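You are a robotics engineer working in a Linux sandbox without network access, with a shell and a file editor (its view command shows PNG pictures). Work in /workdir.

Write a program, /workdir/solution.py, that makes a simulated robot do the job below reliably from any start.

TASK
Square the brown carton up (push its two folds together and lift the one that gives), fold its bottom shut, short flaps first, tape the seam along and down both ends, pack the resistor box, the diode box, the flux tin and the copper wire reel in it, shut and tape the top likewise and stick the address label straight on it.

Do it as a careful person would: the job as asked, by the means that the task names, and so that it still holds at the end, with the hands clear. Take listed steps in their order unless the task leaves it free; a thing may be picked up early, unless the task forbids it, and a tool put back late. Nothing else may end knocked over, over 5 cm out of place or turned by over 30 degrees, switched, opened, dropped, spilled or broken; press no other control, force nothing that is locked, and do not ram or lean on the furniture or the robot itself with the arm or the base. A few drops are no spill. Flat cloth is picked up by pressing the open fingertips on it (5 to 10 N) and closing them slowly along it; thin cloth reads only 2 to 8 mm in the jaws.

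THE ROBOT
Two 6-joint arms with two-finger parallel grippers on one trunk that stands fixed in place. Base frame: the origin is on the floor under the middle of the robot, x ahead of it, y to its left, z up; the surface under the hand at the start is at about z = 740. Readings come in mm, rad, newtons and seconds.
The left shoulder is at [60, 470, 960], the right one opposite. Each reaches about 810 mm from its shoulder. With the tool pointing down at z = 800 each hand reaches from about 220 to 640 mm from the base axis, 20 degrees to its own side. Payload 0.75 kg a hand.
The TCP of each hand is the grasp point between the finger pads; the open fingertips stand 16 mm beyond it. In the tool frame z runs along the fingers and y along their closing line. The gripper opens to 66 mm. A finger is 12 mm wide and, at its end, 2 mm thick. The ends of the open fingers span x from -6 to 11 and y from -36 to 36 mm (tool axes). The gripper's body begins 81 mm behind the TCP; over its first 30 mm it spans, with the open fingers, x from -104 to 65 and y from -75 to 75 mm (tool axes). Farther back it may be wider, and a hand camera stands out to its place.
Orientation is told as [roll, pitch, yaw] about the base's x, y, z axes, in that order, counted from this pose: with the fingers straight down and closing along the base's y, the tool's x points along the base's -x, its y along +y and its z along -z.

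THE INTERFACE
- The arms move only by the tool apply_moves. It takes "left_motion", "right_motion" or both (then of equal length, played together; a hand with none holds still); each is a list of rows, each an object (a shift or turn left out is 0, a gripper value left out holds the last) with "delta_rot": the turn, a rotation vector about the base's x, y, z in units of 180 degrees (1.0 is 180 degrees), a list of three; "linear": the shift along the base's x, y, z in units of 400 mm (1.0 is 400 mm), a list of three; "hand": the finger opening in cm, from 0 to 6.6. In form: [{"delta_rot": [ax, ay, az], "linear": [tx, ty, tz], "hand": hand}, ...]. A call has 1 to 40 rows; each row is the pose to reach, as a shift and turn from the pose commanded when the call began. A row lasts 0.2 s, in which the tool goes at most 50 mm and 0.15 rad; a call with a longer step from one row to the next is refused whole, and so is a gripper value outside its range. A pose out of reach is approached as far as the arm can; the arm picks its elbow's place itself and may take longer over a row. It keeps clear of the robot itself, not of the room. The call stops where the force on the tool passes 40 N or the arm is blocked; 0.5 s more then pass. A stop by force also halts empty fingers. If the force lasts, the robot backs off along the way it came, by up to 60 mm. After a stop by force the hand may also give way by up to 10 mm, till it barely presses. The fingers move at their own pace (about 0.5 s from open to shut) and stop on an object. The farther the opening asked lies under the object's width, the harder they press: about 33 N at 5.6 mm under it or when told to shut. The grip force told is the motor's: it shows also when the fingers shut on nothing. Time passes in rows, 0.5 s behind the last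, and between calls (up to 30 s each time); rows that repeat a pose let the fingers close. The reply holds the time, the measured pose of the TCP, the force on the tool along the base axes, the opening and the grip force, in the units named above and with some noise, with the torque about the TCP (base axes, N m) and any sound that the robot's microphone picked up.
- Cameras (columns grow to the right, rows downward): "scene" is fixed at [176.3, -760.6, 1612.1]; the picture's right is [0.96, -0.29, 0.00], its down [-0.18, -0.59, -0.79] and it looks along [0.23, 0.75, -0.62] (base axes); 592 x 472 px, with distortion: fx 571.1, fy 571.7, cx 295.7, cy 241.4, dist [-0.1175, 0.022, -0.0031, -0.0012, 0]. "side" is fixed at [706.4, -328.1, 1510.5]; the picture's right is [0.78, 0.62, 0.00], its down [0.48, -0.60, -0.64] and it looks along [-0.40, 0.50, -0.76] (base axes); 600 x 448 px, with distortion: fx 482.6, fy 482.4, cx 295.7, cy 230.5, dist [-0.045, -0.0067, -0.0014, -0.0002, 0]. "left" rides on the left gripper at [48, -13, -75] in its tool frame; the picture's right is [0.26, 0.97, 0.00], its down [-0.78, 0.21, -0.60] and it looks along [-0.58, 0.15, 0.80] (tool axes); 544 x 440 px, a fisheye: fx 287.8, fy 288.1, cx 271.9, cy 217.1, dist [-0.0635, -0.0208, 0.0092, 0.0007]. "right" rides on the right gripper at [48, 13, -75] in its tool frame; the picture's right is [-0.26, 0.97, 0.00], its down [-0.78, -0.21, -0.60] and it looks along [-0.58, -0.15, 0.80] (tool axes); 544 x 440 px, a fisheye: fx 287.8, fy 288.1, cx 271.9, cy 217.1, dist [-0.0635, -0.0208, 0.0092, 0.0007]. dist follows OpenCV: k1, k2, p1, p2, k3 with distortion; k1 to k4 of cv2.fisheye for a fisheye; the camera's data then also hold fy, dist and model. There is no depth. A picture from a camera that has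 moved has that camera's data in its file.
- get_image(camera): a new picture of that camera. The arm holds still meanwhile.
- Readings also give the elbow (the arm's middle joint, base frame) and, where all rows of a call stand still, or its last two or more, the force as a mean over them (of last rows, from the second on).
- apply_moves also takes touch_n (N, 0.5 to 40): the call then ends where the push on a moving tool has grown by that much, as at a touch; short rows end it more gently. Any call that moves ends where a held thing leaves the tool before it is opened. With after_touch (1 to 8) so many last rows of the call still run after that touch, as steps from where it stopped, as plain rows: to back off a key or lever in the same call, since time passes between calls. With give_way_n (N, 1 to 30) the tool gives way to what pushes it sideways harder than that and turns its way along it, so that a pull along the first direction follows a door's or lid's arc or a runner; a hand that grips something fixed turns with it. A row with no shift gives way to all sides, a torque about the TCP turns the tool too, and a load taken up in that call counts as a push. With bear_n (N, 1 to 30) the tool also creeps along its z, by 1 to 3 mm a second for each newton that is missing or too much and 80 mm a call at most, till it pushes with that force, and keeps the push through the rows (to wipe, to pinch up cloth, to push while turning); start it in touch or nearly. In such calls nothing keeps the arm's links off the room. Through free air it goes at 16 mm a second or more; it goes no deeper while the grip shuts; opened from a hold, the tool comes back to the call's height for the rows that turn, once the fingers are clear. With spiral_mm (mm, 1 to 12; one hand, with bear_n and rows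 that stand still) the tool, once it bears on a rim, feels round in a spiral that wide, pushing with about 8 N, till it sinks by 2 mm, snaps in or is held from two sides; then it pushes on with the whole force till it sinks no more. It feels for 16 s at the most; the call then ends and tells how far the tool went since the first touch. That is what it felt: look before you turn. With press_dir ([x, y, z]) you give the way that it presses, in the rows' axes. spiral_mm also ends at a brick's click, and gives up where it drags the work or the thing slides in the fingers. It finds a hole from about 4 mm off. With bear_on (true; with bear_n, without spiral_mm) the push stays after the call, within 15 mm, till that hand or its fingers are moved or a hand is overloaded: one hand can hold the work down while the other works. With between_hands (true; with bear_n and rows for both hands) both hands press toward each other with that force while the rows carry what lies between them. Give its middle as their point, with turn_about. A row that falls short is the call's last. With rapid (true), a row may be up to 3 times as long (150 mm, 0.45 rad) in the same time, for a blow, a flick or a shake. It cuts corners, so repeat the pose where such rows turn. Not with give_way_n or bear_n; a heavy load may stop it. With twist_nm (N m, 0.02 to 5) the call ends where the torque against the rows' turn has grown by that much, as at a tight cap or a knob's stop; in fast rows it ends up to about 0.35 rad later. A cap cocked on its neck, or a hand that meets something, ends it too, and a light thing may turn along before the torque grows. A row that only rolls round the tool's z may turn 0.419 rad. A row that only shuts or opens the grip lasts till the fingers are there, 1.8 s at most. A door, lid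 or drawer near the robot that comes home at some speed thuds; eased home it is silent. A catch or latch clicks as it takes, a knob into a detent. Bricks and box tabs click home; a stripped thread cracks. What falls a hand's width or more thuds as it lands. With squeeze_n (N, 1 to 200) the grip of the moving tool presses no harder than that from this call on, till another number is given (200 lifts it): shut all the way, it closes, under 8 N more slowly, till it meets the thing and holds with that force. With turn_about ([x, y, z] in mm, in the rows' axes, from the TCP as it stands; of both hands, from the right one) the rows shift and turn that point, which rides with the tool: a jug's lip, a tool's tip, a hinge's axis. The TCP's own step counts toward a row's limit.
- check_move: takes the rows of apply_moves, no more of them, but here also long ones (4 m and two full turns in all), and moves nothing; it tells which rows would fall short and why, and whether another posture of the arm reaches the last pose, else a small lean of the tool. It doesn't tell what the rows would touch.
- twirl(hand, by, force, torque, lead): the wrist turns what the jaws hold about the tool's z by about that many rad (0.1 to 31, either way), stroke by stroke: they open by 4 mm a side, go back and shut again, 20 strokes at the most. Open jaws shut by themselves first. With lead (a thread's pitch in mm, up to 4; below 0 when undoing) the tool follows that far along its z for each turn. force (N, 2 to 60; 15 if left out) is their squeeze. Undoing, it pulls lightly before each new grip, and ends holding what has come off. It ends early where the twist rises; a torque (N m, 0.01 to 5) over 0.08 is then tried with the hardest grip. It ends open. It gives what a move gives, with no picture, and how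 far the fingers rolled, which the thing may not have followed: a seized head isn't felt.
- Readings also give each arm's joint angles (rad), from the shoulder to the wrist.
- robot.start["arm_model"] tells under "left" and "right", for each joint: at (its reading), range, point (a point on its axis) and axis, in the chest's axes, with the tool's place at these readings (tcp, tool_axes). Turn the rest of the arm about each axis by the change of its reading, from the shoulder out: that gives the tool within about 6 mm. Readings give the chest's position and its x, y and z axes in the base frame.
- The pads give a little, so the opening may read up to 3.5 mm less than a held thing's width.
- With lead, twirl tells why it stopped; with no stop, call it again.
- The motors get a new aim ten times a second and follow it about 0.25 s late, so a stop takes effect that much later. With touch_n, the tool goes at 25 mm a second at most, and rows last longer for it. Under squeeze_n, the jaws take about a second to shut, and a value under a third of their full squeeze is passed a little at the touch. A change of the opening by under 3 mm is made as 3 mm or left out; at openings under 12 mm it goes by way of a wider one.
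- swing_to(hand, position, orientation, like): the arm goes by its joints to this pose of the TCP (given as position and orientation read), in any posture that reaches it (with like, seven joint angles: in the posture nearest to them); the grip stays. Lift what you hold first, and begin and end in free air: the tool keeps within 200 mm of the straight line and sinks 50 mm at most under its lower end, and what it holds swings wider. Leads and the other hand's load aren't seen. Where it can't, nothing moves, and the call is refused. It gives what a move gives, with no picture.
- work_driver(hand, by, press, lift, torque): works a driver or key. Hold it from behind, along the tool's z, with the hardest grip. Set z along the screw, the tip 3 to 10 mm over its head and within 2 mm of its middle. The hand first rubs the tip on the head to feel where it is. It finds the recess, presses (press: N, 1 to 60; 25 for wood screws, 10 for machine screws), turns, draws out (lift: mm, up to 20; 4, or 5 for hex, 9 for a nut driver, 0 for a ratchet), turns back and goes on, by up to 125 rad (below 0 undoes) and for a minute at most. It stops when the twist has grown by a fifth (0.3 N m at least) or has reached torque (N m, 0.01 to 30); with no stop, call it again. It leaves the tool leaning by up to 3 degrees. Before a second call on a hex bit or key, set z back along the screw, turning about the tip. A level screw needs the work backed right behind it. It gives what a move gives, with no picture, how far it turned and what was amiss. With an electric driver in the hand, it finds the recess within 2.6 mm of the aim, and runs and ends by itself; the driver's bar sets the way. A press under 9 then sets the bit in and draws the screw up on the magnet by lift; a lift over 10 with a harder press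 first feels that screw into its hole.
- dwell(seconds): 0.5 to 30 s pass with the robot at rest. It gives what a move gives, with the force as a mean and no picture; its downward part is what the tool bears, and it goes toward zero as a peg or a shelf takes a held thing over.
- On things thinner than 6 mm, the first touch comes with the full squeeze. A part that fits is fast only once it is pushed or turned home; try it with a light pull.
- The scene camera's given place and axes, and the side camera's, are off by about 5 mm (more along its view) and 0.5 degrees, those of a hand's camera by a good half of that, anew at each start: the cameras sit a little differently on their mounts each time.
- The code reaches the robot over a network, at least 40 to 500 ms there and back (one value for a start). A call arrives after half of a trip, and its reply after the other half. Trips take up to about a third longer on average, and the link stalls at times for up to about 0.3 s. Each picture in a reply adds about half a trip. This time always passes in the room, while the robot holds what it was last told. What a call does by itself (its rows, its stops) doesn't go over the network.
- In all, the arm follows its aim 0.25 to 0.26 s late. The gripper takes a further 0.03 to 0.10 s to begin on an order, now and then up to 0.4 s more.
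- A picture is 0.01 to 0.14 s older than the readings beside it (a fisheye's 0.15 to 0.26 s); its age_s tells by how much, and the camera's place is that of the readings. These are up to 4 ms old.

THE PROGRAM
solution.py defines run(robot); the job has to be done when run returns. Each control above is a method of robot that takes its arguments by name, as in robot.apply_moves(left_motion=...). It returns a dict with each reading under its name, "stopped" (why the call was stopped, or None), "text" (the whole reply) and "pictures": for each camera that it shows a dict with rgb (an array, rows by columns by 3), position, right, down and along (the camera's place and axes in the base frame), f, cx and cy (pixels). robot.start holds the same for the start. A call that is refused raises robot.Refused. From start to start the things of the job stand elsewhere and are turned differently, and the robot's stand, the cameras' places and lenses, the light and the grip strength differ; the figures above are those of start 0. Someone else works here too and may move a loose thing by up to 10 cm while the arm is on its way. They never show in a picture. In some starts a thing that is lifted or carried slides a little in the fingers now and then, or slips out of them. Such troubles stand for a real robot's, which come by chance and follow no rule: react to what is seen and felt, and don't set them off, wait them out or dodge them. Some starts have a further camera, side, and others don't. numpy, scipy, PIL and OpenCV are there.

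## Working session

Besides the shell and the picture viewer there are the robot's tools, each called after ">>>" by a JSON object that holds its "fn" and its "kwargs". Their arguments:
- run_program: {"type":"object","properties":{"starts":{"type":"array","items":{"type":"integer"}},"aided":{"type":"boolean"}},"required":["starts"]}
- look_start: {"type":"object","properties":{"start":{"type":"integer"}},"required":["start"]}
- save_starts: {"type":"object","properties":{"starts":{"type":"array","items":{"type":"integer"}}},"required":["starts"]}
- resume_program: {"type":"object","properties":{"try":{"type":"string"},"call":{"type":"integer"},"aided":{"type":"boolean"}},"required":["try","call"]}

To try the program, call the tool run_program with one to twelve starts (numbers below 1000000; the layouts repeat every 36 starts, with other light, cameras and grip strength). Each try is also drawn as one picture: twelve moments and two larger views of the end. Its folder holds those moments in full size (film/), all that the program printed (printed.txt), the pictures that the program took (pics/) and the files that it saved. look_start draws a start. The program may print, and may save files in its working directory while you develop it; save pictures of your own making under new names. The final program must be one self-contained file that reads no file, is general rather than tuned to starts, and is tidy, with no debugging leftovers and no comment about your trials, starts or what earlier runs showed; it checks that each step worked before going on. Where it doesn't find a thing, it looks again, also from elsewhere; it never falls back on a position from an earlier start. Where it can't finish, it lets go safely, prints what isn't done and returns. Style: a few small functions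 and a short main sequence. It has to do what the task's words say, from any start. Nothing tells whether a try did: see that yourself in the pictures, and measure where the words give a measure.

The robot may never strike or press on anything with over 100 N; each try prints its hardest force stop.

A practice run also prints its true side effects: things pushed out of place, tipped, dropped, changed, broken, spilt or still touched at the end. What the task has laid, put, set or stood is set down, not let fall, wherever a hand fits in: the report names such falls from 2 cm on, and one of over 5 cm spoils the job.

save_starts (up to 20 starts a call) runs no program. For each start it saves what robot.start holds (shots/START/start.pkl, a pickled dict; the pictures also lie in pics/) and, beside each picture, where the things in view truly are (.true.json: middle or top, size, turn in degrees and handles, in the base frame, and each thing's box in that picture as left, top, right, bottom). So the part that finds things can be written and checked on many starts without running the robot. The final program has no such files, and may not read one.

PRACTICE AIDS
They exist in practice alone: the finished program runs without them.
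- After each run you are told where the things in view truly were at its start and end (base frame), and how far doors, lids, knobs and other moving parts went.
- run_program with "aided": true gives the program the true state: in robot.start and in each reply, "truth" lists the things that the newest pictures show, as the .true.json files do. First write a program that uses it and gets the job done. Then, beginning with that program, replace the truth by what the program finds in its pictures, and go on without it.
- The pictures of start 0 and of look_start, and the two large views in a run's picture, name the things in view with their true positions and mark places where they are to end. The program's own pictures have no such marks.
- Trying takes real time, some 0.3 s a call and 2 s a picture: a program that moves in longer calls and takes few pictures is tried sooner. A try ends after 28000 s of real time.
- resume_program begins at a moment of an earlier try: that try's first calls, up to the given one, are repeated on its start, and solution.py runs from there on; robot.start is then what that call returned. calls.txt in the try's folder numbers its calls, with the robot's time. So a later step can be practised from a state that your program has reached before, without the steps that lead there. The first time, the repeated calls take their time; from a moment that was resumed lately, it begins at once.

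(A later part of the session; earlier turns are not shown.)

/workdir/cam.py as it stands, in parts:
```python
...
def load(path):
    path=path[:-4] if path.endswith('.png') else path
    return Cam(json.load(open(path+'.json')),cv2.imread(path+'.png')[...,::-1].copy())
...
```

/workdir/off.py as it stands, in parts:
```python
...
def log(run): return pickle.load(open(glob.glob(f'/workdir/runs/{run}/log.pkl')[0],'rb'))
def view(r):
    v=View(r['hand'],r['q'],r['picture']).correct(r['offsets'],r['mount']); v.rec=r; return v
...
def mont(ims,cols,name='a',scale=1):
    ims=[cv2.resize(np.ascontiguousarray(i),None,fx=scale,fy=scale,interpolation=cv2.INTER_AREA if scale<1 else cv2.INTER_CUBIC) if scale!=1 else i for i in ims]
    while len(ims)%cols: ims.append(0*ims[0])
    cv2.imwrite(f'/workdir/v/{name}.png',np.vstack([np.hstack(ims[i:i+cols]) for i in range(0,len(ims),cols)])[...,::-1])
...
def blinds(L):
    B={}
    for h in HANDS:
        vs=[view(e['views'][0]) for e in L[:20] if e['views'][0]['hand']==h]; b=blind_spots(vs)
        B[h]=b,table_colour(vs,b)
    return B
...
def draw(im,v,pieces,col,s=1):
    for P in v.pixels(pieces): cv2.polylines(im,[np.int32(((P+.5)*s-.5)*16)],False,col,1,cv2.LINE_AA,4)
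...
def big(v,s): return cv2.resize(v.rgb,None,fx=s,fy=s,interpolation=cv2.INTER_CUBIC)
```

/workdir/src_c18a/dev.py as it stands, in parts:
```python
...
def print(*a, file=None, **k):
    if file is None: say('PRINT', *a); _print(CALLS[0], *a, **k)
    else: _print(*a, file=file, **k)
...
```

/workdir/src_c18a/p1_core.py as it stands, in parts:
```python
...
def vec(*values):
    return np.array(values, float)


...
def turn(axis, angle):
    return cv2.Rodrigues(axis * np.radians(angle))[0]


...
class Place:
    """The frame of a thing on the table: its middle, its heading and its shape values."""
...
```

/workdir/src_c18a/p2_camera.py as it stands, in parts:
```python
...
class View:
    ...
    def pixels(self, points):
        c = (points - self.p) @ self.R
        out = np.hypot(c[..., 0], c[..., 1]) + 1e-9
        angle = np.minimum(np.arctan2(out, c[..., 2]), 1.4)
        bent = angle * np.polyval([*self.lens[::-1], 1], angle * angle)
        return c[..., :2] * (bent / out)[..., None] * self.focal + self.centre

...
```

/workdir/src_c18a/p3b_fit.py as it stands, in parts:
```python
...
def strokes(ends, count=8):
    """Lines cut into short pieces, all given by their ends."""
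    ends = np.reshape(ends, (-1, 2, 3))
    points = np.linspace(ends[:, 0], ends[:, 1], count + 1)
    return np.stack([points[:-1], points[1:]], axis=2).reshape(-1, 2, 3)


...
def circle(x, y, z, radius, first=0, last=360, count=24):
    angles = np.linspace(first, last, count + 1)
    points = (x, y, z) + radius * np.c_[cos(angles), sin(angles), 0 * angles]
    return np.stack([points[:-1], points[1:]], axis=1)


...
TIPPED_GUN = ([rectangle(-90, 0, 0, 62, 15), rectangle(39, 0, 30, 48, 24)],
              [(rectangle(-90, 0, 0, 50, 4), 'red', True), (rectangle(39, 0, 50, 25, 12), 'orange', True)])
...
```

View /workdir/runs/119_start3000/film.png

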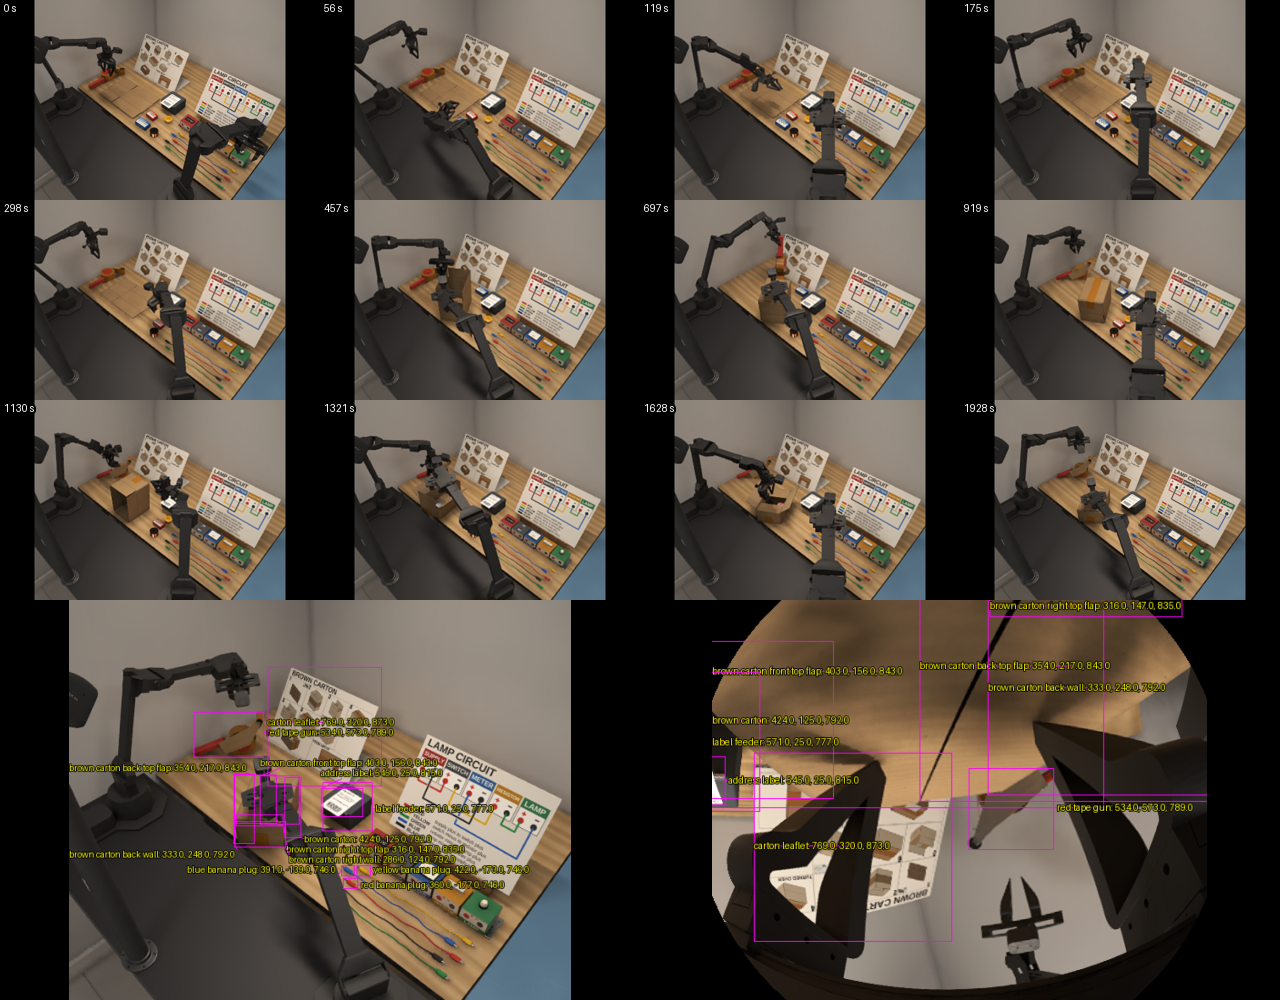

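```bash
cd /workdir; ./d.sh 119 3000 376 436; ls runs/119_start3000/pics | awk -F_ '{print $1}' | uniq | tr '\n' ' ' | cut -c1-900; cat off.py | head -60; cat src/p3c_look.py
```

```text
376 tape/roll_tape t774 l 172,24,1174 e0,0,-1 F0,8,-9 w22
377 tape/roll_tape t776 l 206,97,1238 e0,2,2 F0,-1,-7 w22
377 PRINT rips [2, 6, 1, 2, 5, 2, 3]
378 tape t778 r 402,91,977 e-1,2,1 F5,8,1 w20
379 tape t781 r 288,-298,1028 e2,-2,2 F2,2,2 w20
380 tape/return_gun/put_gun_back t781 l 205,99,1242 e1,-1,-2 F0,2,-9 w22
381 tape/return_gun/put_gun_back t786 l 446,392,1176 e1,1,1 F-5,0,-8 w22
383 tape/return_gun/put_gun_back/find_gun_in_hand grip TRUE a122 126,-40,215 GOT a123 134,-34,217 q104 0.3s
384 tape/return_gun/put_gun_back t792 l 559,586,1099 e2,2,-81 F-2,0,-1 w0 stopped in row 12 (left hand): the held thing left the tool; the commanded pose is now the measu
385 tape/return_gun/put_gun_back t793 l 559,587,1101 e-1,-1,-2 F-1,0,-2 w0
386 tape/return_gun/put_gun_back t793 r 287,-301,1026 e0,0,0 F-1,0,-1 w20
386 PRINT put the tape gun back: stopped in row 12 (left hand): the held thing left the tool; the commanded pose is now the measured one
387 tape/withdraw/release t794 l 561,587,1104 e-1,-1,-1 F-1,1,-2 w0
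388 tape/withdraw/release t796 l 561,586,1104 e-1,0,-2 F3,0,1 w15
389 tape/withdraw/release t799 l 522,585,1197 e0,0,-1 F-1,0,-4 w15
390 tape/withdraw/release t799 r 287,-301,1026 e0,0,0 F-1,-1,-2 w20
391 tape/withdraw/release t800 l 523,586,1198 e0,0,0 F1,-1,0 w15
392 tape/withdraw/release t802 l 522,586,1197 e0,0,0 F-2,-1,-4 w30
393 tape/withdraw/release t804 l 486,585,1291 e-1,-1,0 F-5,-2,-5 w30
394 tape/withdraw/release t805 r 287,-301,1027 e0,0,0 F-2,0,-2 w20
395 tape/return_gun/is_home/find_gun t808 l 307,530,980 e0,-2,2 F5,2,1 w66
397 tape/return_gun/is_home/find_gun gun TRUE 504,546,789 y-46 t90 GOT None q27 9.1s
398 tape/return_gun/is_home/find_gun t820 l 312,500,1008 e-1,-2,1 F-3,0,-2 w66
400 tape/return_gun/is_home/find_gun gun TRUE 504,546,789 y-46 t90 GOT None q17 8.4s
401 tape/return_gun/is_home/find_gun t833 l 245,535,984 e0,-1,3 F4,1,2 w66
403 tape/return_gun/is_home/find_gun gun TRUE 504,546,789 y-46 t90 GOT 493,562,785 y-29 f0 q81 8.4s
404 tape/return_gun/take_gun/reach_gun/find_gun t845 l 397,518,1011 e1,1,0 F-3,0,-2 w66
406 tape/return_gun/take_gun/reach_gun/find_gun gun TRUE 504,546,789 y-46 t90 GOT 506,554,785 y-37 f0 q87 9.1s
407 tape/return_gun/take_gun/reach_gun/slide t857 r 290,-299,1032 e0,-1,-2 F-3,-2,-1 w20
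408 tape/return_gun/take_gun/reach_gun/slide t862 l 577,584,903 e1,1,-1 F-10,-2,-2 w20
409 tape/return_gun/take_gun/reach_gun/slide t863 l 576,584,817 e2,1,0 F1,1,2 w20
410 tape/return_gun/take_gun/reach_gun/slide t864 l 578,584,816 e0,0,1 F-9,-3,-1 w20
411 tape/return_gun/take_gun/reach_gun/slide t866 l 577,585,804 e1,-1,4 F-2,-1,2 w20
412 tape/return_gun/take_gun/reach_gun/slide t867 l 579,586,803 e-1,-1,1 F2,1,2 w20
413 tape/return_gun/take_gun/reach_gun/slide t867 l 579,586,799 e-1,-1,1 F2,-1,2 w20
414 tape/return_gun/take_gun/reach_gun/slide t869 l 579,586,796 e-1,-1,1 F0,0,2 w20
415 tape/return_gun/take_gun/reach_gun/slide t873 l 520,504,866 e-2,1,1 F7,1,-1 w20
416 tape/return_gun/take_gun/reach_gun/slide t874 l 519,504,966 e-1,1,1 F0,0,-3 w20
417 tape/return_gun/take_gun/reach_gun/find_gun t880 l 350,430,1008 e1,0,2 F4,-1,2 w66
419 tape/return_gun/take_gun/reach_gun/find_gun gun TRUE 508,550,789 y-44 t90 GOT 510,560,785 y-27 f0 q71 9.2s
420 tape/return_gun/take_gun/reach_gun/slide t893 l 576,605,903 e-1,-1,-1 F-7,-1,-1 w20
421 tape/return_gun/take_gun/reach_gun/slide t894 l 575,606,818 e0,-3,-1 F0,-1,2 w20
422 tape/return_gun/take_gun/reach_gun/slide t895 l 574,602,815 e1,1,2 F3,0,2 w20
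423 tape/return_gun/take_gun/reach_gun/slide t896 l 576,602,817 e-1,2,0 F-7,-1,0 w20
424 tape/return_gun/take_gun/reach_gun/slide t897 l 576,602,809 e-1,2,-1 F1,0,1 w20
425 tape/return_gun/take_gun/reach_gun/slide t898 l 576,602,806 e0,2,-2 F1,0,2 w20
426 tape/return_gun/take_gun/reach_gun/slide t899 l 575,602,802 e0,2,-2 F0,-1,2 w20
427 tape/return_gun/take_gun/reach_gun/slide t900 l 575,602,799 e1,2,-2 F1,0,2 w20
428 tape/return_gun/take_gun/reach_gun/slide t904 l 530,514,869 e0,0,-2 F6,1,-1 w20
429 tape/return_gun/take_gun/reach_gun/slide t906 l 531,512,967 e-1,2,0 F0,0,-3 w20
430 tape/return_gun/take_gun/reach_gun/find_gun t908 l 372,430,1010 e-2,-2,1 F4,-1,1 w66
432 tape/return_gun/take_gun/reach_gun/find_gun gun TRUE 511,552,789 y-43 t90 GOT 516,568,785 y-28 f0 q67 6.7s
433 tape/return_gun/take_gun/reach_gun/slide t918 l 580,609,903 e2,1,-1 F-6,-1,-1 w20
434 tape/return_gun/take_gun/reach_gun/slide t919 l 582,610,816 e0,-1,1 F1,0,2 w20
435 tape/return_gun/take_gun/reach_gun/slide t921 l 582,610,808 e0,-1,0 F1,0,2 w20
436 tape/return_gun/take_gun/reach_gun/slide t922 l 582,610,804 e0,-1,0 F0,0,2 w20
000 007 010 014 018 022 026 030 036 040 045 049 052 056 060 064 068 073 077 082 086 092 097 099 103 106 111 113 118 141 143 148 173 175 191 193 232 234 235 236 249 252 263 266 280 283 295 298 318 320 337 339 353 355 364 367 370 371 372 386 390 394 416 429 443 447 450 453 467 480 492 505 521 533 546 561 563 568 570 580 582 596 598 614 616 629 631 640 642 645 650 652 656 682 684 688 692 694 698 717 719 722 727 729 733 753 755 758 762 764 769 788 790 793 803 805 817 819 835 837 852 854 865 867 880 882 891 895 898 899 911 924 936 949 961 974 988 
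# offline helpers: from off import *
import sys,pickle,glob,time,numpy as np
np.set_printoptions(precision=1,suppress=True,linewidth=170)
for f in ('p1_core','p2_camera','p3_find','p3b_fit'): exec(compile(open(f'/workdir/src/{f}.py').read(),f,'exec'))
def log(run): return pickle.load(open(glob.glob(f'/workdir/runs/{run}/log.pkl')[0],'rb'))
def view(r):
    v=View(r['hand'],r['q'],r['picture']).correct(r['offsets'],r['mount']); v.rec=r; return v
def rich(x):
    if isinstance(x,tuple) and len(x)==4 and isinstance(x[0],str): return Place(x[1],x[2],**x[3])
    if isinstance(x,dict): return {k:rich(v) for k,v in x.items()}
    return x
def mont(ims,cols,name='a',scale=1):
    ims=[cv2.resize(np.ascontiguousarray(i),None,fx=scale,fy=scale,interpolation=cv2.INTER_AREA if scale<1 else cv2.INTER_CUBIC) if scale!=1 else i for i in ims]
    while len(ims)%cols: ims.append(0*ims[0])
    cv2.imwrite(f'/workdir/v/{name}.png',np.vstack([np.hstack(ims[i:i+cols]) for i in range(0,len(ims),cols)])[...,::-1])
def line(im,v,a,b,col=(0,255,0),s=1):
    P=v.pixels(np.linspace(a,b,12)); cv2.polylines(im,[np.int32(((P+.5)*s-.5)*16)],False,col,1,cv2.LINE_AA,4)
def ortho(v,G,z,hx,hy,s=1):
    u,w=np.meshgrid(np.arange(-hx,hx,1/s)+.5/s,np.arange(hy,-hy,-1/s)-.5/s)
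    return sample(v.rgb,v.pixels(G.p+np.stack([u,w,0*u+z],-1)@G.R.T)).copy()
import types,os
RUNS=[d.split('/')[-1] for d in sorted(glob.glob('/workdir/runs/0[89]*')+glob.glob('/workdir/runs/1*')) if os.path.exists(d+'/log.pkl') and open(d+'/dev.txt').read(400).count('STAGE 0') and d.split('/')[-1]>='085']
def blinds(L):
    B={}
    for h in HANDS:
        vs=[view(e['views'][0]) for e in L[:20] if e['views'][0]['hand']==h]; b=blind_spots(vs)
        B[h]=b,table_colour(vs,b)
    return B
def prep(e,B):
    vs=[view(r) for r in e['views']]
    for v in vs: prepare(v,*B[v.hand])
    g=types.SimpleNamespace(**rich(e.get('prior',{}))); return g,vs
def sh(x):
    if x is None: return 'None'
    if isinstance(x,tuple): return 'a%.0f %s'%(x[0],x[1])
    return '%s y%.0f '%(x.p.round().astype(int),x.yaw)+' '.join(k[0]+(v[:2] if isinstance(v,str) else '%d'%v) for k,v in x.shape.items() if k not in('size','closed','tilt'))
def draw(im,v,pieces,col,s=1):
    for P in v.pixels(pieces): cv2.polylines(im,[np.int32(((P+.5)*s-.5)*16)],False,col,1,cv2.LINE_AA,4)
def drawbox(im,v,box,col,s=1):
    pl=carton_plates(box.shape); pc=in_sight(box.local(v.p),strokes(edges_of(pl)),pl); draw(im,v,box.p+pc@box.R.T,col,s)
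def big(v,s): return cv2.resize(v.rgb,None,fx=s,fy=s,interpolation=cv2.INTER_CUBIC)


# ---------------------------------------------------------------- looking for things

CAMERA, CLEAR_SIGHT = vec(48, 0, -75), turn(Y, -14) @ Z


def viewpoint(arm, point, distance, heading, tilt):
    """A free pose, near the one wished for, whose camera has the point clear of the fingers."""
    room = arm.gauge()

    def pose(way):
        return at(point, aim(heading + way[0], tilt + way[1]), CAMERA + (distance + way[2]) * CLEAR_SIGHT)

    ways = itertools.product((0, -15, 15, -30, 30), (0, -10, 10, 20), (0, 50))
    return pose(max(ways, key=lambda way: min(room(inverse(arm.hand, pose(way))), 35) - norm(way) / 8))


def look(arm):
    return prepare(photograph(arm), arm.blind, arm.table)


def looks(g, sights):
    """Pictures of the free hands from their sights, and then from elsewhere, as long as asked for."""
    for shift in (0, 30, -30):
        hands = [hand for hand in sights if hand not in g.holding]
        for hand in hands:
            point, distance, heading, tilt = sights[hand]
            pose = viewpoint(g.arms[hand], point, distance + abs(shift), heading + shift, tilt)
            g.arms[hand].travel(pose, OPEN)
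        yield [look(g.arms[hand]) for hand in hands]


def first_found(name, fit, attempts):
    for views in attempts:
        place = fit(views)
        if place is not None:
            return place
    raise Setback(f'the {name} is not to be seen')


def survey(g):
    """Looks at the right part of the table; the last one serves as long as nothing is touched."""
    if g.survey:
        yield g.survey
    for g.survey in looks(g, {LEFT: (vec(480, 130, TABLE), 430, -50, 10), RIGHT: (vec(410, -20, TABLE), 380, 45, 0)}):
        yield g.survey


def find_good(g, name, arm=None):
    close = [[look(arm)]] if arm else []
    g.known[name] = first_found(name, lambda views: fit_good(g, name, views), itertools.chain(close, survey(g)))
    return g.known[name]


def find_goods(g):
    for name in g.known:
        find_good(g, name)


def unpacked(g):
    """Strike off the goods that are seen in the carton, and return the rest."""
    views = next(looks(g, {LEFT: (find_carton(g).point(0, 0, -20), 260, -40, 0)}))
    g.known = {name: good for name, good in g.known.items() if not fit_packed(g, name, views)}
    return g.known


def find_label(g):
    """Look toward the label, and once more if it was not in the middle of the picture."""
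    for _ in range(2):
        point = g.label.p if g.label else vec(555, 0, TABLE + 75)
        g.label = first_found('label', lambda views: fit_label(g, views), looks(g, {RIGHT: (point, 300, 45, 20)}))
        if norm(g.label.p - point) < 25:
            break
    return g.label


def find_stuck_label(g):
    sights = {LEFT: (g.carton.point(0, -30, 55), 270, -50, 0)}
    return first_found('label', lambda views: fit_stuck(g, views), looks(g, sights))


def find_gun(g):
    near = g.gun.p if g.gun else vec(450, 560, 770)
    asides = (-45, -30, 0), (100, -70, 0), (20, -170, 0)
    attempts = (looks(g, {LEFT: (near + aside, 330, 15, 5)}) for aside in asides)
    g.gun = first_found('tape gun', lambda views: fit_gun(g, views), itertools.chain.from_iterable(attempts))
    return g.gun


def find_gun_in_hand(g):
    views = (prepare(photograph(g.left), g.left.blind & False, g.left.table) for _ in range(2))
    g.grip = first_found('tape gun', lambda view: fit_grip(g, view), views)
    return g.grip


def find_carton(g):
    """Refine the carton as it is expected, unless it was seen and not touched since."""
    if g.carton is None or g.carton is not g.seen:
        point = block_of(g.carton)[0] if g.carton else vec(450, 280, TABLE)
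        flat = g.carton is None or g.carton.shape['shear'] < 10
        sights = {LEFT: (point, 430, -75, 5 if flat else 25), RIGHT: (point, 450 if flat else 400, 60, 32)}
        enough = (views for views in itertools.accumulate(looks(g, sights)) if len(views) > 1)
        g.carton = g.seen = first_found('carton', lambda views: fit_carton(g, views), enough)
    return g.carton


def untaped(g):
    """The spots of the seam, from the far wall to the near one, that no picture shows tape on."""
    box, bare = find_carton(g), np.ones(len(SEAM), bool)
    sights = {LEFT: (box.point(90, 0, 40), 270, box.yaw - 150, 25), RIGHT: (box.point(-90, 0, 40), 330, 45, 35)}
    for views in itertools.islice(looks(g, sights), 2):
        bare &= ~tape_seen(box, views)
        if not bare.any():
            break
    return np.flatnonzero(bare)
```

```bash
cd /workdir; cat > t45.py <<'EOF'
from off import *
L=log('119_start3000')
print(L[0].keys())
es=[e for e in L if e.get('kind',e.get('what'))=='gun' or 'gun' in str(e.get('name',''))]
print(len(L),len(es))
for i,e in enumerate(L):
    if 395<=e.get('call',0)<=440: print(i,{k:v for k,v in e.items() if k not in('views','prior')})
EOF
python3 t45.py | cut -c1-700; grep -n "gun" src/dev.py | cut -c1-220; grep -n "GUN_BODY" -A3 src/p3_find.py
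```

```text
dict_keys(['kind', 'views'])
121 21
56 {'kind': 'gun', 'args': (), 'true': ('Place', array([504., 546., 789.]), -46.0, {'tilt': 90}), 'T': {'brown carton': {'name': 'brown carton', 'centre': [430.0, 118.0, 866.0], 'size': [220.0, 101.0, 4.0], 'yaw': 34.0, 'tilt': 90, 'foot_top_z': [816.0, 917.0]}, 'resistor box': {'name': 'resistor box', 'centre': [624.0, 178.0, 755.0], 'size': [84.0, 50.0, 30.0], 'yaw': -90.0, 'tilt': 0, 'foot_top_z': [740.0, 770.0]}, 'brown carton inside': {'name': 'brown carton inside', 'top': [387.0, 181.0, 911.0], 'size': [208.0, 138.0], 'yaw': 34.0}, 'diode box': {'name': 'diode box', 'centre': [390.0, -19.0, 754.0], 'size': [66.0, 44.0, 28.0], 'yaw': -90.0, 'tilt': 0, 'foot_top_z': [740.0, 768.0]}, 'flu
57 {'kind': 'gun', 'args': (), 'true': ('Place', array([504., 546., 789.]), -46.0, {'tilt': 90}), 'T': {'brown carton': {'name': 'brown carton', 'centre': [430.0, 118.0, 866.0], 'size': [220.0, 101.0, 4.0], 'yaw': 34.0, 'tilt': 90, 'foot_top_z': [816.0, 917.0]}, 'resistor box': {'name': 'resistor box', 'centre': [624.0, 178.0, 755.0], 'size': [84.0, 50.0, 30.0], 'yaw': -90.0, 'tilt': 0, 'foot_top_z': [740.0, 770.0]}, 'brown carton inside': {'name': 'brown carton inside', 'top': [387.0, 181.0, 911.0], 'size': [208.0, 138.0], 'yaw': 34.0}, 'diode box': {'name': 'diode box', 'centre': [390.0, -19.0, 754.0], 'size': [66.0, 44.0, 28.0], 'yaw': -90.0, 'tilt': 0, 'foot_top_z': [740.0, 768.0]}, 'flu
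58 {'kind': 'gun', 'args': (), 'true': ('Place', array([504., 546., 789.]), -46.0, {'tilt': 90}), 'T': {'brown carton': {'name': 'brown carton', 'centre': [430.0, 118.0, 866.0], 'size': [220.0, 101.0, 4.0], 'yaw': 34.0, 'tilt': 90, 'foot_top_z': [816.0, 917.0]}, 'resistor box': {'name': 'resistor box', 'centre': [624.0, 178.0, 755.0], 'size': [84.0, 50.0, 30.0], 'yaw': -90.0, 'tilt': 0, 'foot_top_z': [740.0, 770.0]}, 'brown carton inside': {'name': 'brown carton inside', 'top': [387.0, 181.0, 911.0], 'size': [208.0, 138.0], 'yaw': 34.0}, 'diode box': {'name': 'diode box', 'centre': [390.0, -19.0, 754.0], 'size': [66.0, 44.0, 28.0], 'yaw': -90.0, 'tilt': 0, 'foot_top_z': [740.0, 768.0]}, 'flu
59 {'kind': 'gun', 'args': (), 'true': ('Place', array([504., 546., 789.]), -46.0, {'tilt': 90}), 'T': {'brown carton': {'name': 'brown carton', 'centre': [430.0, 118.0, 866.0], 'size': [220.0, 101.0, 4.0], 'yaw': 34.0, 'tilt': 90, 'foot_top_z': [816.0, 917.0]}, 'resistor box': {'name': 'resistor box', 'centre': [624.0, 178.0, 755.0], 'size': [84.0, 50.0, 30.0], 'yaw': -90.0, 'tilt': 0, 'foot_top_z': [740.0, 770.0]}, 'brown carton inside': {'name': 'brown carton inside', 'top': [387.0, 181.0, 911.0], 'size': [208.0, 138.0], 'yaw': 34.0}, 'diode box': {'name': 'diode box', 'centre': [390.0, -19.0, 754.0], 'size': [66.0, 44.0, 28.0], 'yaw': -90.0, 'tilt': 0, 'foot_top_z': [740.0, 768.0]}, 'flu
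60 {'kind': 'gun', 'args': (), 'true': ('Place', array([508., 550., 789.]), -44.0, {'tilt': 90}), 'T': {'brown carton': {'name': 'brown carton', 'centre': [430.0, 118.0, 866.0], 'size': [220.0, 101.0, 4.0], 'yaw': 34.0, 'tilt': 90, 'foot_top_z': [816.0, 917.0]}, 'resistor box': {'name': 'resistor box', 'centre': [624.0, 178.0, 755.0], 'size': [84.0, 50.0, 30.0], 'yaw': -90.0, 'tilt': 0, 'foot_top_z': [740.0, 770.0]}, 'brown carton inside': {'name': 'brown carton inside', 'top': [387.0, 181.0, 911.0], 'size': [208.0, 138.0], 'yaw': 34.0}, 'diode box': {'name': 'diode box', 'centre': [390.0, -19.0, 754.0], 'size': [66.0, 44.0, 28.0], 'yaw': -90.0, 'tilt': 0, 'foot_top_z': [740.0, 768.0]}, 'flu
61 {'kind': 'gun', 'args': (), 'true': ('Place', array([511., 552., 789.]), -43.0, {'tilt': 90}), 'T': {'brown carton': {'name': 'brown carton', 'centre': [430.0, 118.0, 866.0], 'size': [220.0, 101.0, 4.0], 'yaw': 34.0, 'tilt': 90, 'foot_top_z': [816.0, 917.0]}, 'resistor box': {'name': 'resistor box', 'centre': [624.0, 178.0, 755.0], 'size': [84.0, 50.0, 30.0], 'yaw': -90.0, 'tilt': 0, 'foot_top_z': [740.0, 770.0]}, 'brown carton inside': {'name': 'brown carton inside', 'top': [387.0, 181.0, 911.0], 'size': [208.0, 138.0], 'yaw': 34.0}, 'diode box': {'name': 'diode box', 'centre': [390.0, -19.0, 754.0], 'size': [66.0, 44.0, 28.0], 'yaw': -90.0, 'tilt': 0, 'foot_top_z': [740.0, 768.0]}, 'flu
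91:def true_gun(g, views):
92:    T = truths(g, views, lambda T: 'red tape gun' in T); t = T.get('red tape gun')
95:    T = truths(g, [view], lambda T: 'red tape gun' in T); t = T.get('red tape gun'); p, R = g.left.pose()
99:    return (a, c + gun_axes(a) @ turn(Z, b) @ (142.5, -51.5, 0)), T
103:        views = a[-1] if isinstance(a[-1], list) else [a[-1]]; prior = plain(dict(seen=g.seen, carton=g.carton, known=g.known, gun=g.gun, grip=g.grip, label=g.label))
111:for kind in ('carton', 'good', 'label', 'gun', 'grip', 'packed', 'stuck'): wrap(kind)
125:    T = truths(g, [], lambda T: 'red tape gun' in T and len(wall_centres(T)[1]) == 4); t = T.get('red tape gun'); a, C = wall_centres(T)
128:    d = vec(*t['centre']) - t['handles'][0]; d /= norm(d); y = g.left.pose()[1][:, 1]; z = np.cross(d, y); z /= norm(z); z *= np.sign(z @ g.left.pose()[1] @ gun_axes(g.grip[0])[:, 2])
71:GUN_BODY = vec((-140, -18, 0, 18), (-90, -18, 0, 18), (-40, -10, 0, 25), (39, 10, 0, 55), (100, -25, 0, 28),
72-               (142, -51, 0, 16))
73-
74-
```

```bash
cd /workdir; cat > t45.py <<'EOF'
from off import *
L=log('119_start3000')
ims=[]
for i in (56,58,59,60,61,63):
    e=L[i]; v=view(e['views'][0]); t=e['T']['red tape gun']
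    if i in (56,60): print(t)
    c=v.pixels(vec(*t['centre'])); x,y=int(c[0]),int(c[1])
    im=np.pad(v.rgb,((200,200),(200,200),(0,0)))[y+200-110:y+200+110,x+200-110:x+200+110]
    ims.append(im)
mont(ims,3,scale=2)
EOF
python3 t45.py; grep -n "GUN_BODY" -B12 -A12 src/p3_find.py | head -50
```

```text
{'name': 'red tape gun', 'centre': [504.0, 546.0, 789.0], 'size': [307.0, 125.0, 58.0], 'yaw': -46.0, 'tilt': 90, 'foot_top_z': [676.0, 903.0], 'handles': [[439.0, 613.0, 772.0]]}
{'name': 'red tape gun', 'centre': [508.0, 550.0, 789.0], 'size': [307.0, 125.0, 58.0], 'yaw': -44.0, 'tilt': 90, 'foot_top_z': [676.0, 903.0], 'handles': [[440.0, 614.0, 772.0]]}
59-
60-def outline(good, margin):
61-    """Points round a good's footprint."""
62-    length, width, _ = good.shape['size']
63-    angles = np.arange(0, 360, 15)
64-    ring = np.c_[cos(angles), sin(angles), 0 * angles]
65-    if length > width:
66-        ring /= abs(ring).max(1, keepdims=True)
67-    return good.p + ring * (length / 2 + margin, width / 2 + margin, 0) @ good.R.T
68-
69-
70-# Balls that cover the tape gun when it lies face up.
71:GUN_BODY = vec((-140, -18, 0, 18), (-90, -18, 0, 18), (-40, -10, 0, 25), (39, 10, 0, 55), (100, -25, 0, 28),
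72-               (142, -51, 0, 16))
73-
74-
75-def gun_axes(angle):
76-    """The gun's axes in the tool frame when it has swung by an angle in the jaws."""
77-    return turn(Y, angle) @ DOWN
78-
79-
80-def hanging(angle, slid=(0, 0, 0)):
81-    """The grip on the gun: the angle that it has swung by, and its roller in the tool frame."""
82-    return angle, gun_axes(angle) @ (vec(234, -34, 0) + slid)
```

View /workdir/v/a.png

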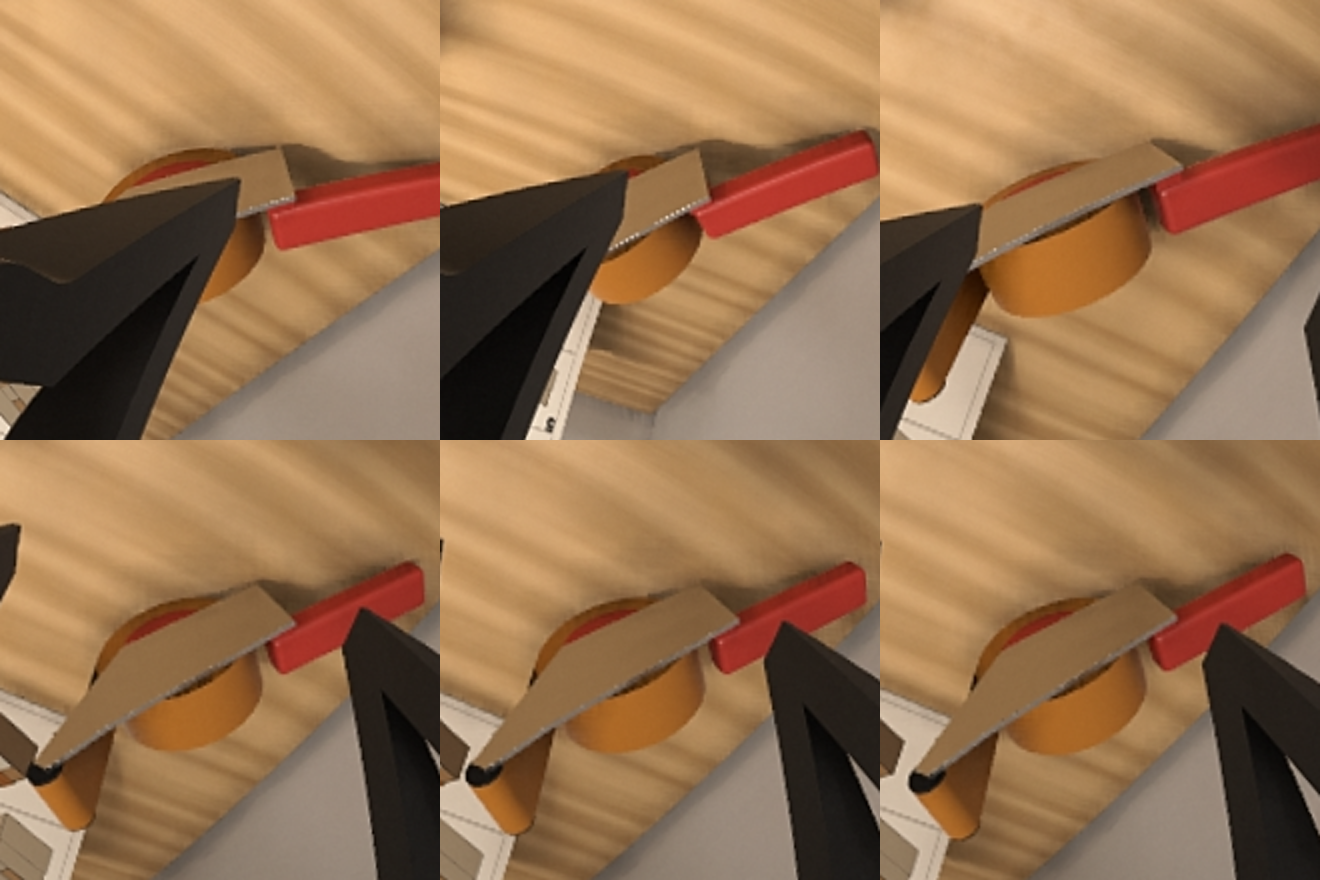

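```bash
cd /workdir; sed -n 100,169p src/dev.py | cut -c1-230; cat src/x5.py; grep -l "gun TRUE.* t\(8\|9\)[0-9] " runs/1*/dev.txt
```

```text
def wrap(kind):
    real, true = globals().get('fit_' + kind), globals()['true_' + kind]
    def fit(g, *a):
        views = a[-1] if isinstance(a[-1], list) else [a[-1]]; prior = plain(dict(seen=g.seen, carton=g.carton, known=g.known, gun=g.gun, grip=g.grip, label=g.label))
        t0 = time.process_time(); got = real(g, *a) if kind in REAL else None; dt = time.process_time() - t0
        t, T = true(g, *a) if AIDED[0] else (None, {})
        LOG.append(dict(kind=kind, args=a[:-1], views=[v.record for v in views], prior=prior, true=plain(t), T=T, got=plain(got), where=whence(), call=CALLS[0]))
        say(whence(), kind, *a[:-1], 'TRUE', show(t), *(['GOT', show(got), 'q' + I(100 * np.array(QUALITY)), '%.1fs' % dt] if kind in REAL else []))
        return got if kind in REAL else t
    globals()['fit_' + kind] = fit
true_packed, true_stuck = true_good, true_label
for kind in ('carton', 'good', 'label', 'gun', 'grip', 'packed', 'stuck'): wrap(kind)
_print = print
def print(*a, file=None, **k):
    if file is None: say('PRINT', *a); _print(CALLS[0], *a, **k)
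    else: _print(*a, file=file, **k)
AIDED, CAMS, FAILS = [True], ['scene'], []
def state(g):
    return dict(g={k: plain(getattr(g, k)) for k in vars(g) if k not in ('robot', 'last', 'arms', 'left', 'right', 'survey', 'taken')}, cams=CAMS,
                arms={h: {k: v for k, v in vars(a).items() if k != 'rig'} for h, a in g.arms.items()}, call=CALLS[0], t=g.last['t'])
_roll_tape = roll_tape
def roll_tape(g, box):
    n = CALLS[0]; _roll_tape(g, box); print('rips', [l.count('rip') for l in open('dev.txt') if ' . ' in l and 'roll_tape' in l and int(l.split()[0]) > n and 'rip' in l])
_go = Arm.go
def trace(g, want):
    T = truths(g, [], lambda T: 'red tape gun' in T and len(wall_centres(T)[1]) == 4); t = T.get('red tape gun'); a, C = wall_centres(T)
    if not t or len(C) < 4: return say('TRACE none')
    c = sum(C.values()) / 4; u = C['left'] - C['right']; yaw = (np.degrees(np.arctan2(u[1], u[0])) + 65) % 180 - 65; top = Place(c + 55 * Z, yaw)
    d = vec(*t['centre']) - t['handles'][0]; d /= norm(d); y = g.left.pose()[1][:, 1]; z = np.cross(d, y); z /= norm(z); z *= np.sign(z @ g.left.pose()[1] @ gun_axes(g.grip[0])[:, 2])
    G = np.c_[d, np.cross(z, d), z] @ turn(Z, -10.4); r = top.local(t['centre'] + G @ ROLLER); A = top.R.T @ G
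    say('TRACE want', I(want), 'roller', I(r), 'axis x%.0f z%.0f' % (np.degrees(A[0, 2]), np.degrees(A[2, 2])), 'lean %.0f' % np.degrees(np.arctan2(-A[0, 0], -A[2, 0])), 'box', I(c[:2]), '%.1f' % yaw, 'gy%d t%d' % (t['yaw'], t['ti
        'flaps', I([T[k]['now'] for k in T if ('front' in k or 'back' in k) and 'flap' in k and T[k]['centre'][2] > c[2]]), g.sounds.replace('heard:', ''))
def go(self, *poses, **k):
    f = sys._getframe(1); _go(self, *poses, **k)
    if TRACE and f.f_code.co_name == 'roll': s = self.rig.sounds; trace(self.rig, f.f_locals['points'][-1]); self.rig.sounds = s
Arm.go = go
_tape_seen = tape_seen
def tape_seen(box, views):
    r = _tape_seen(box, views); LOG.append(dict(kind='tape', views=[v.record for v in views], true=plain(box), where=whence(), call=CALLS[0])); return r
_untaped = untaped
def untaped(g):
    r = _untaped(g); print('bare', r); return r if 'tape' in REAL else []
def run(robot):
    g = Rig(robot); AIDED[0] = 'truth' in robot.start; first = 0
    try:
        if RESUME:
            S = min(pickle.loads(zlib.decompress(base64.b64decode(RESUME))), key=lambda S: sum(norm(d['q'] - d['offsets'] - g.arms[h].joints()) for h, d in S['arms'].items()) + abs(S.get('t', g.last['t']) - g.last['t']) / 100); fi
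            vars(g).update(rich(S['g']))
            for h, d in S['arms'].items(): vars(g.arms[h]).update(d)
        else:
            CAMS[:] = list(robot.start['pictures'])
            for arm in g.arms.values(): arm.anchor()
        for k, stage in enumerate(STAGES):
            if k < first: continue
            STATES[k] = dict(state(g), stage=k); STATES[k] = pickle.loads(pickle.dumps(STATES[k])); say('STAGE', k, stage, 't%d' % g.last['t'])
            if k == STOP: break
            eval(stage)
        else: g.travel({}); print('DONE t%d' % g.last['t'])
    except (Setback, Unfinished) as what:
        print('Not done:', what, 'stage', k)
        if not QUIT: withdraw(g)
    finally:
        pickle.dump(STATES, open('states.pkl', 'wb')); pickle.dump(LOG, open('log.pkl', 'wb'))
SHUT = ['fold_shorts(g)', 'fold_longs(g)', 'tape(g)']
STAGES = (['calibrate(g)', 'clear_table(g)', 'square_up(g)', 'stand_on_top(g)', 'push_shorts_singly(g)'] + SHUT + ['tip_over(g)', 'stand_on_bottom(g)', 'pack_all(g)'] + SHUT + ['stick_label(g)'])
_withdraw = withdraw
def withdraw(g):
    FAILS.append(1)
    if len(FAILS) == QUIT: raise Unfinished('QUIT')
    _withdraw(g)
def expt(g):
    for a in g.arms.values(): a.q = a.joints()
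    for a in g.arms.values(): a.anchor()
    g.gun = home = g.gun_home; g.grip = None
    g.carton = carton_at((372, 189, 792.5), 35, near=100, far=98, left=90, right=90, closed=True); g.holding.clear(); g.left.lever = TIP
    arm = g.left
    return_gun(g)
    for trial in TRIALS:
        step('take')(take_gun)(g); arm.go((vec(440, 400, 1190), aim(-45, 32)), mm=20)
        arm.go((vec(*trial[:3]), aim(*trial[3:])), mm=20)
        arm.grip(OPEN); arm.weight, g.grip = 0, None; g.gun = home
        arm.shift(-20, -10, 40)
        say('DROPPED', trial)
        return_gun(g)
    raise Unfinished('end')
TRIALS = [(530, 480, 1090, -10, 42), (470, 420, 1160, -40, 35), (480, 430, 1150, -35, 32), (440, 400, 1190, -55, 35), (490, 440, 1140, -25, 36)]
STAGES[13] = 'expt(g)'
runs/105_start11/dev.txt
runs/106_start11/dev.txt
runs/111_start1010/dev.txt
runs/112_start1010/dev.txt
runs/113_start1010/dev.txt
runs/114_start1010/dev.txt
runs/115_start1010/dev.txt
runs/116_start1010/dev.txt
runs/119_start3000/dev.txt
```

```bash
cd /workdir; cat > t46.py <<'EOF'
from off import *
E=[]
for run in '105_start11 106_start11 111_start1010 112_start1010 113_start1010 114_start1010 115_start1010 116_start1010 119_start3000'.split():
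    L=log(run)
    for i,e in enumerate(L):
        if e['kind']=='gun' and e.get('T',{}).get('red tape gun',{}).get('tilt',0) in range(60,120):
            t=e['T']['red tape gun']; print(run,i,e['call'],t['centre'],t['yaw'],t['tilt'],t['handles'], '%.0f'%np.degrees(np.arctan2(*(vec(*t['centre'])-t['handles'][0])[1::-1])))
            E.append((run,e))
pickle.dump(E,open('tipped.pkl','wb'))
EOF
python3 t46.py | awk '{k=$1" "$4$5$6; if(k!=p) print; p=k}' | cut -c1-150
```

```text
105_start11 11 458 [445.0, 603.0, 789.0] 28.0 90 [[362.0, 560.0, 772.0]] 27
105_start11 13 469 [488.0, 537.0, 789.0] 27.0 90 [[404.0, 496.0, 772.0]] 26
105_start11 14 477 [527.0, 471.0, 789.0] 26.0 90 [[443.0, 430.0, 772.0]] 26
105_start11 15 486 [564.0, 404.0, 789.0] 26.0 90 [[480.0, 364.0, 772.0]] 25
105_start11 16 494 [588.0, 352.0, 789.0] 7.0 90 [[495.0, 340.0, 772.0]] 7
106_start11 19 503 [421.0, 606.0, 789.0] 24.0 90 [[335.0, 569.0, 772.0]] 23
106_start11 41 678 [519.0, 462.0, 789.0] 130.0 90 [[579.0, 391.0, 772.0]] 130
106_start11 46 701 [589.0, 511.0, 789.0] 129.0 90 [[648.0, 439.0, 772.0]] 129
106_start11 47 710 [655.0, 551.0, 789.0] 110.0 90 [[688.0, 463.0, 772.0]] 111
111_start1010 21 832 [546.0, 504.0, 789.0] -141.0 90 [[618.0, 563.0, 772.0]] -141
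111_start1010 28 866 [547.0, 504.0, 789.0] -139.0 90 [[618.0, 565.0, 772.0]] -139
111_start1010 30 878 [548.0, 504.0, 789.0] -139.0 90 [[618.0, 565.0, 772.0]] -139
111_start1010 32 891 [550.0, 505.0, 789.0] -139.0 90 [[620.0, 566.0, 772.0]] -139
111_start1010 34 904 [550.0, 504.0, 789.0] -139.0 90 [[621.0, 565.0, 772.0]] -139
112_start1010 0 687 [573.0, 408.0, 789.0] 129.0 90 [[632.0, 335.0, 772.0]] 129
112_start1010 3 703 [515.0, 360.0, 789.0] 133.0 90 [[578.0, 292.0, 772.0]] 133
112_start1010 4 711 [578.0, 404.0, 789.0] 123.0 90 [[629.0, 325.0, 772.0]] 123
112_start1010 5 719 [548.0, 346.0, 789.0] 134.0 90 [[613.0, 279.0, 772.0]] 134
112_start1010 7 732 [617.0, 391.0, 789.0] 131.0 90 [[678.0, 320.0, 772.0]] 131
113_start1010 0 687 [573.0, 408.0, 789.0] 129.0 90 [[632.0, 335.0, 772.0]] 129
113_start1010 3 704 [504.0, 353.0, 789.0] 137.0 90 [[572.0, 290.0, 772.0]] 137
113_start1010 4 713 [579.0, 445.0, 789.0] 156.0 90 [[664.0, 407.0, 772.0]] 156
113_start1010 5 722 [518.0, 369.0, 789.0] 155.0 90 [[603.0, 330.0, 772.0]] 155
113_start1010 6 731 [565.0, 444.0, 789.0] 153.0 90 [[648.0, 400.0, 772.0]] 152
113_start1010 7 741 [533.0, 381.0, 789.0] 179.0 90 [[627.0, 380.0, 772.0]] 179
113_start1010 8 750 [541.0, 469.0, 789.0] 176.0 90 [[634.0, 462.0, 772.0]] 176
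113_start1010 9 758 [531.0, 398.0, 789.0] -158.0 90 [[618.0, 433.0, 772.0]] -158
114_start1010 0 687 [573.0, 408.0, 789.0] 129.0 90 [[632.0, 335.0, 772.0]] 129
114_start1010 3 702 [517.0, 361.0, 789.0] 153.0 90 [[600.0, 318.0, 772.0]] 153
114_start1010 20 842 [435.0, 429.0, 827.0] -120.0 90 [[460.0, 471.0, 908.0]] -121
114_start1010 27 869 [504.0, 367.0, 827.0] -160.0 90 [[550.0, 384.0, 908.0]] -160
114_start1010 28 879 [475.0, 436.0, 827.0] -154.0 90 [[519.0, 458.0, 908.0]] -153
114_start1010 29 888 [503.0, 381.0, 827.0] -144.0 90 [[542.0, 411.0, 908.0]] -142
114_start1010 30 898 [552.0, 431.0, 789.0] 173.0 90 [[645.0, 419.0, 772.0]] 173
114_start1010 33 912 [547.0, 386.0, 789.0] -154.0 90 [[631.0, 426.0, 772.0]] -155
114_start1010 55 1071 [490.0, 476.0, 789.0] -128.0 90 [[548.0, 549.0, 772.0]] -128
114_start1010 59 1089 [550.0, 434.0, 789.0] -128.0 90 [[608.0, 507.0, 772.0]] -128
114_start1010 60 1097 [483.0, 472.0, 789.0] -136.0 90 [[550.0, 537.0, 772.0]] -136
114_start1010 61 1106 [538.0, 429.0, 789.0] -127.0 90 [[595.0, 503.0, 772.0]] -128
114_start1010 73 1201 [477.0, 535.0, 789.0] -38.0 90 [[404.0, 593.0, 772.0]] -38
114_start1010 83 1271 [556.0, 515.0, 789.0] -129.0 90 [[614.0, 588.0, 772.0]] -128
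114_start1010 87 1290 [495.0, 550.0, 789.0] -146.0 90 [[573.0, 602.0, 772.0]] -146
114_start1010 88 1299 [551.0, 477.0, 789.0] -139.0 90 [[621.0, 539.0, 772.0]] -138
115_start1010 0 687 [573.0, 408.0, 789.0] 129.0 90 [[632.0, 335.0, 772.0]] 129
115_start1010 3 708 [505.0, 371.0, 789.0] 139.0 90 [[575.0, 309.0, 772.0]] 138
115_start1010 4 720 [520.0, 399.0, 789.0] 123.0 90 [[571.0, 320.0, 772.0]] 123
115_start1010 5 741 [519.0, 399.0, 789.0] 124.0 90 [[571.0, 321.0, 772.0]] 124
115_start1010 7 765 [518.0, 400.0, 789.0] 124.0 90 [[569.0, 323.0, 772.0]] 124
115_start1010 9 780 [468.0, 384.0, 789.0] 137.0 90 [[536.0, 320.0, 772.0]] 137
115_start1010 10 789 [508.0, 407.0, 789.0] 150.0 90 [[589.0, 360.0, 772.0]] 150
115_start1010 30 940 [539.0, 446.0, 789.0] -162.0 90 [[628.0, 475.0, 772.0]] -162
115_start1010 64 1177 [497.0, 413.0, 827.0] -117.0 90 [[519.0, 457.0, 908.0]] -117
116_start1010 0 687 [573.0, 408.0, 789.0] 129.0 90 [[632.0, 335.0, 772.0]] 129
116_start1010 12 768 [571.0, 438.0, 789.0] 180.0 90 [[665.0, 438.0, 772.0]] 180
116_start1010 34 922 [605.0, 540.0, 789.0] -164.0 90 [[695.0, 565.0, 772.0]] -164
116_start1010 36 939 [610.0, 478.0, 789.0] -166.0 90 [[701.0, 501.0, 772.0]] -166
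116_start1010 65 1138 [580.0, 507.0, 789.0] -128.0 90 [[638.0, 581.0, 772.0]] -128
116_start1010 69 1158 [543.0, 540.0, 789.0] -141.0 90 [[615.0, 599.0, 772.0]] -141
119_start3000 56 397 [504.0, 546.0, 789.0] -46.0 90 [[439.0, 613.0, 772.0]] -46
119_start3000 60 419 [508.0, 550.0, 789.0] -44.0 90 [[440.0, 614.0, 772.0]] -43
119_start3000 61 432 [511.0, 552.0, 789.0] -43.0 90 [[442.0, 616.0, 772.0]] -43
119_start3000 62 443 [513.0, 555.0, 789.0] -42.0 90 [[444.0, 618.0, 772.0]] -42
119_start3000 63 456 [517.0, 559.0, 789.0] -40.0 90 [[446.0, 619.0, 772.0]] -40
119_start3000 64 471 [520.0, 563.0, 789.0] -39.0 90 [[447.0, 621.0, 772.0]] -38
119_start3000 65 483 [524.0, 566.0, 789.0] -38.0 90 [[450.0, 624.0, 772.0]] -38
119_start3000 66 495 [526.0, 566.0, 789.0] -41.0 90 [[456.0, 628.0, 772.0]] -42
119_start3000 113 838 [528.0, 568.0, 789.0] -41.0 90 [[457.0, 630.0, 772.0]] -41
119_start3000 115 863 [531.0, 571.0, 789.0] -40.0 90 [[459.0, 632.0, 772.0]] -40
119_start3000 118 899 [533.0, 572.0, 789.0] -40.0 90 [[461.0, 633.0, 772.0]] -40
119_start3000 119 912 [533.0, 573.0, 789.0] -40.0 90 [[462.0, 633.0, 772.0]] -40
119_start3000 120 925 [534.0, 573.0, 789.0] -40.0 90 [[463.0, 634.0, 772.0]] -41
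```

```bash
cd /workdir; cat > t47.py <<'EOF'
from off import *
E=pickle.load(open('tipped.pkl','rb'))
TIPPED = turn(Y, -19.5) @ turn(X, -90)
def T(p): return p@TIPPED.T
HT=strokes([(-153,-29,-15),(-25,-29,-15),(-153,-29,15),(-25,-29,15),(-153,-29,-15),(-153,-29,15),(-25,-29,-15),(-25,-29,15)],6)
P={'old':(TIPPED_GUN,45),
 'new':(([T(HT),T(circle(39,9.5,25,53,-150,10,10)),T(strokes([(-36,-33,-29),(100,-53,-29)]))],
        [(T(strokes([(-145,-29,-6),(-35,-29,-6),(-145,-29,6),(-35,-29,6)])),'red',True),(T(circle(39,9.5,12,53,-140,-70,6)),'orange',True)]),49)}
E=[(r,e) for r,e in E if e['T']['red tape gun']['centre'][2]<800]
seen=set(); EE=[]
for r,e in E:
    k=(tuple(e['T']['red tape gun']['centre']),tuple(np.round(e['views'][0]['q'],1)))
    if k not in seen: seen.add(k); EE.append((r,e))
B=blinds(log('119_start3000')); B2=blinds(log('109_start1010')) if glob.glob('runs/109_start1010/log.pkl') else B
if __name__=='__main__':
  ims=[]
  for r,e in EE[::max(1,len(EE)//12)][:12]:
    v=view(e['views'][0]); t=e['T']['red tape gun']; d=vec(*t['centre'])-t['handles'][0]; G=Place(t['centre'],np.degrees(np.arctan2(d[1],d[0])))
    im=big(v,1.5); pat=P['new'][0]
    draw(im,v,G.p+np.vstack(pat[0])@G.R.T,(0,255,0),1.5)
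    for p in pat[1]: draw(im,v,G.p+p[0]@G.R.T,(0,0,255),1.5)
    c=v.pixels(G.p)*1.5; x,y=int(c[0]),int(c[1])
    ims.append(np.pad(im,((300,300),(300,300),(0,0)))[y+300-160:y+300+160,x+300-160:x+300+160])
  print(len(EE)); mont(ims,4)
EOF
python3 t47.py
```

```text
113
```

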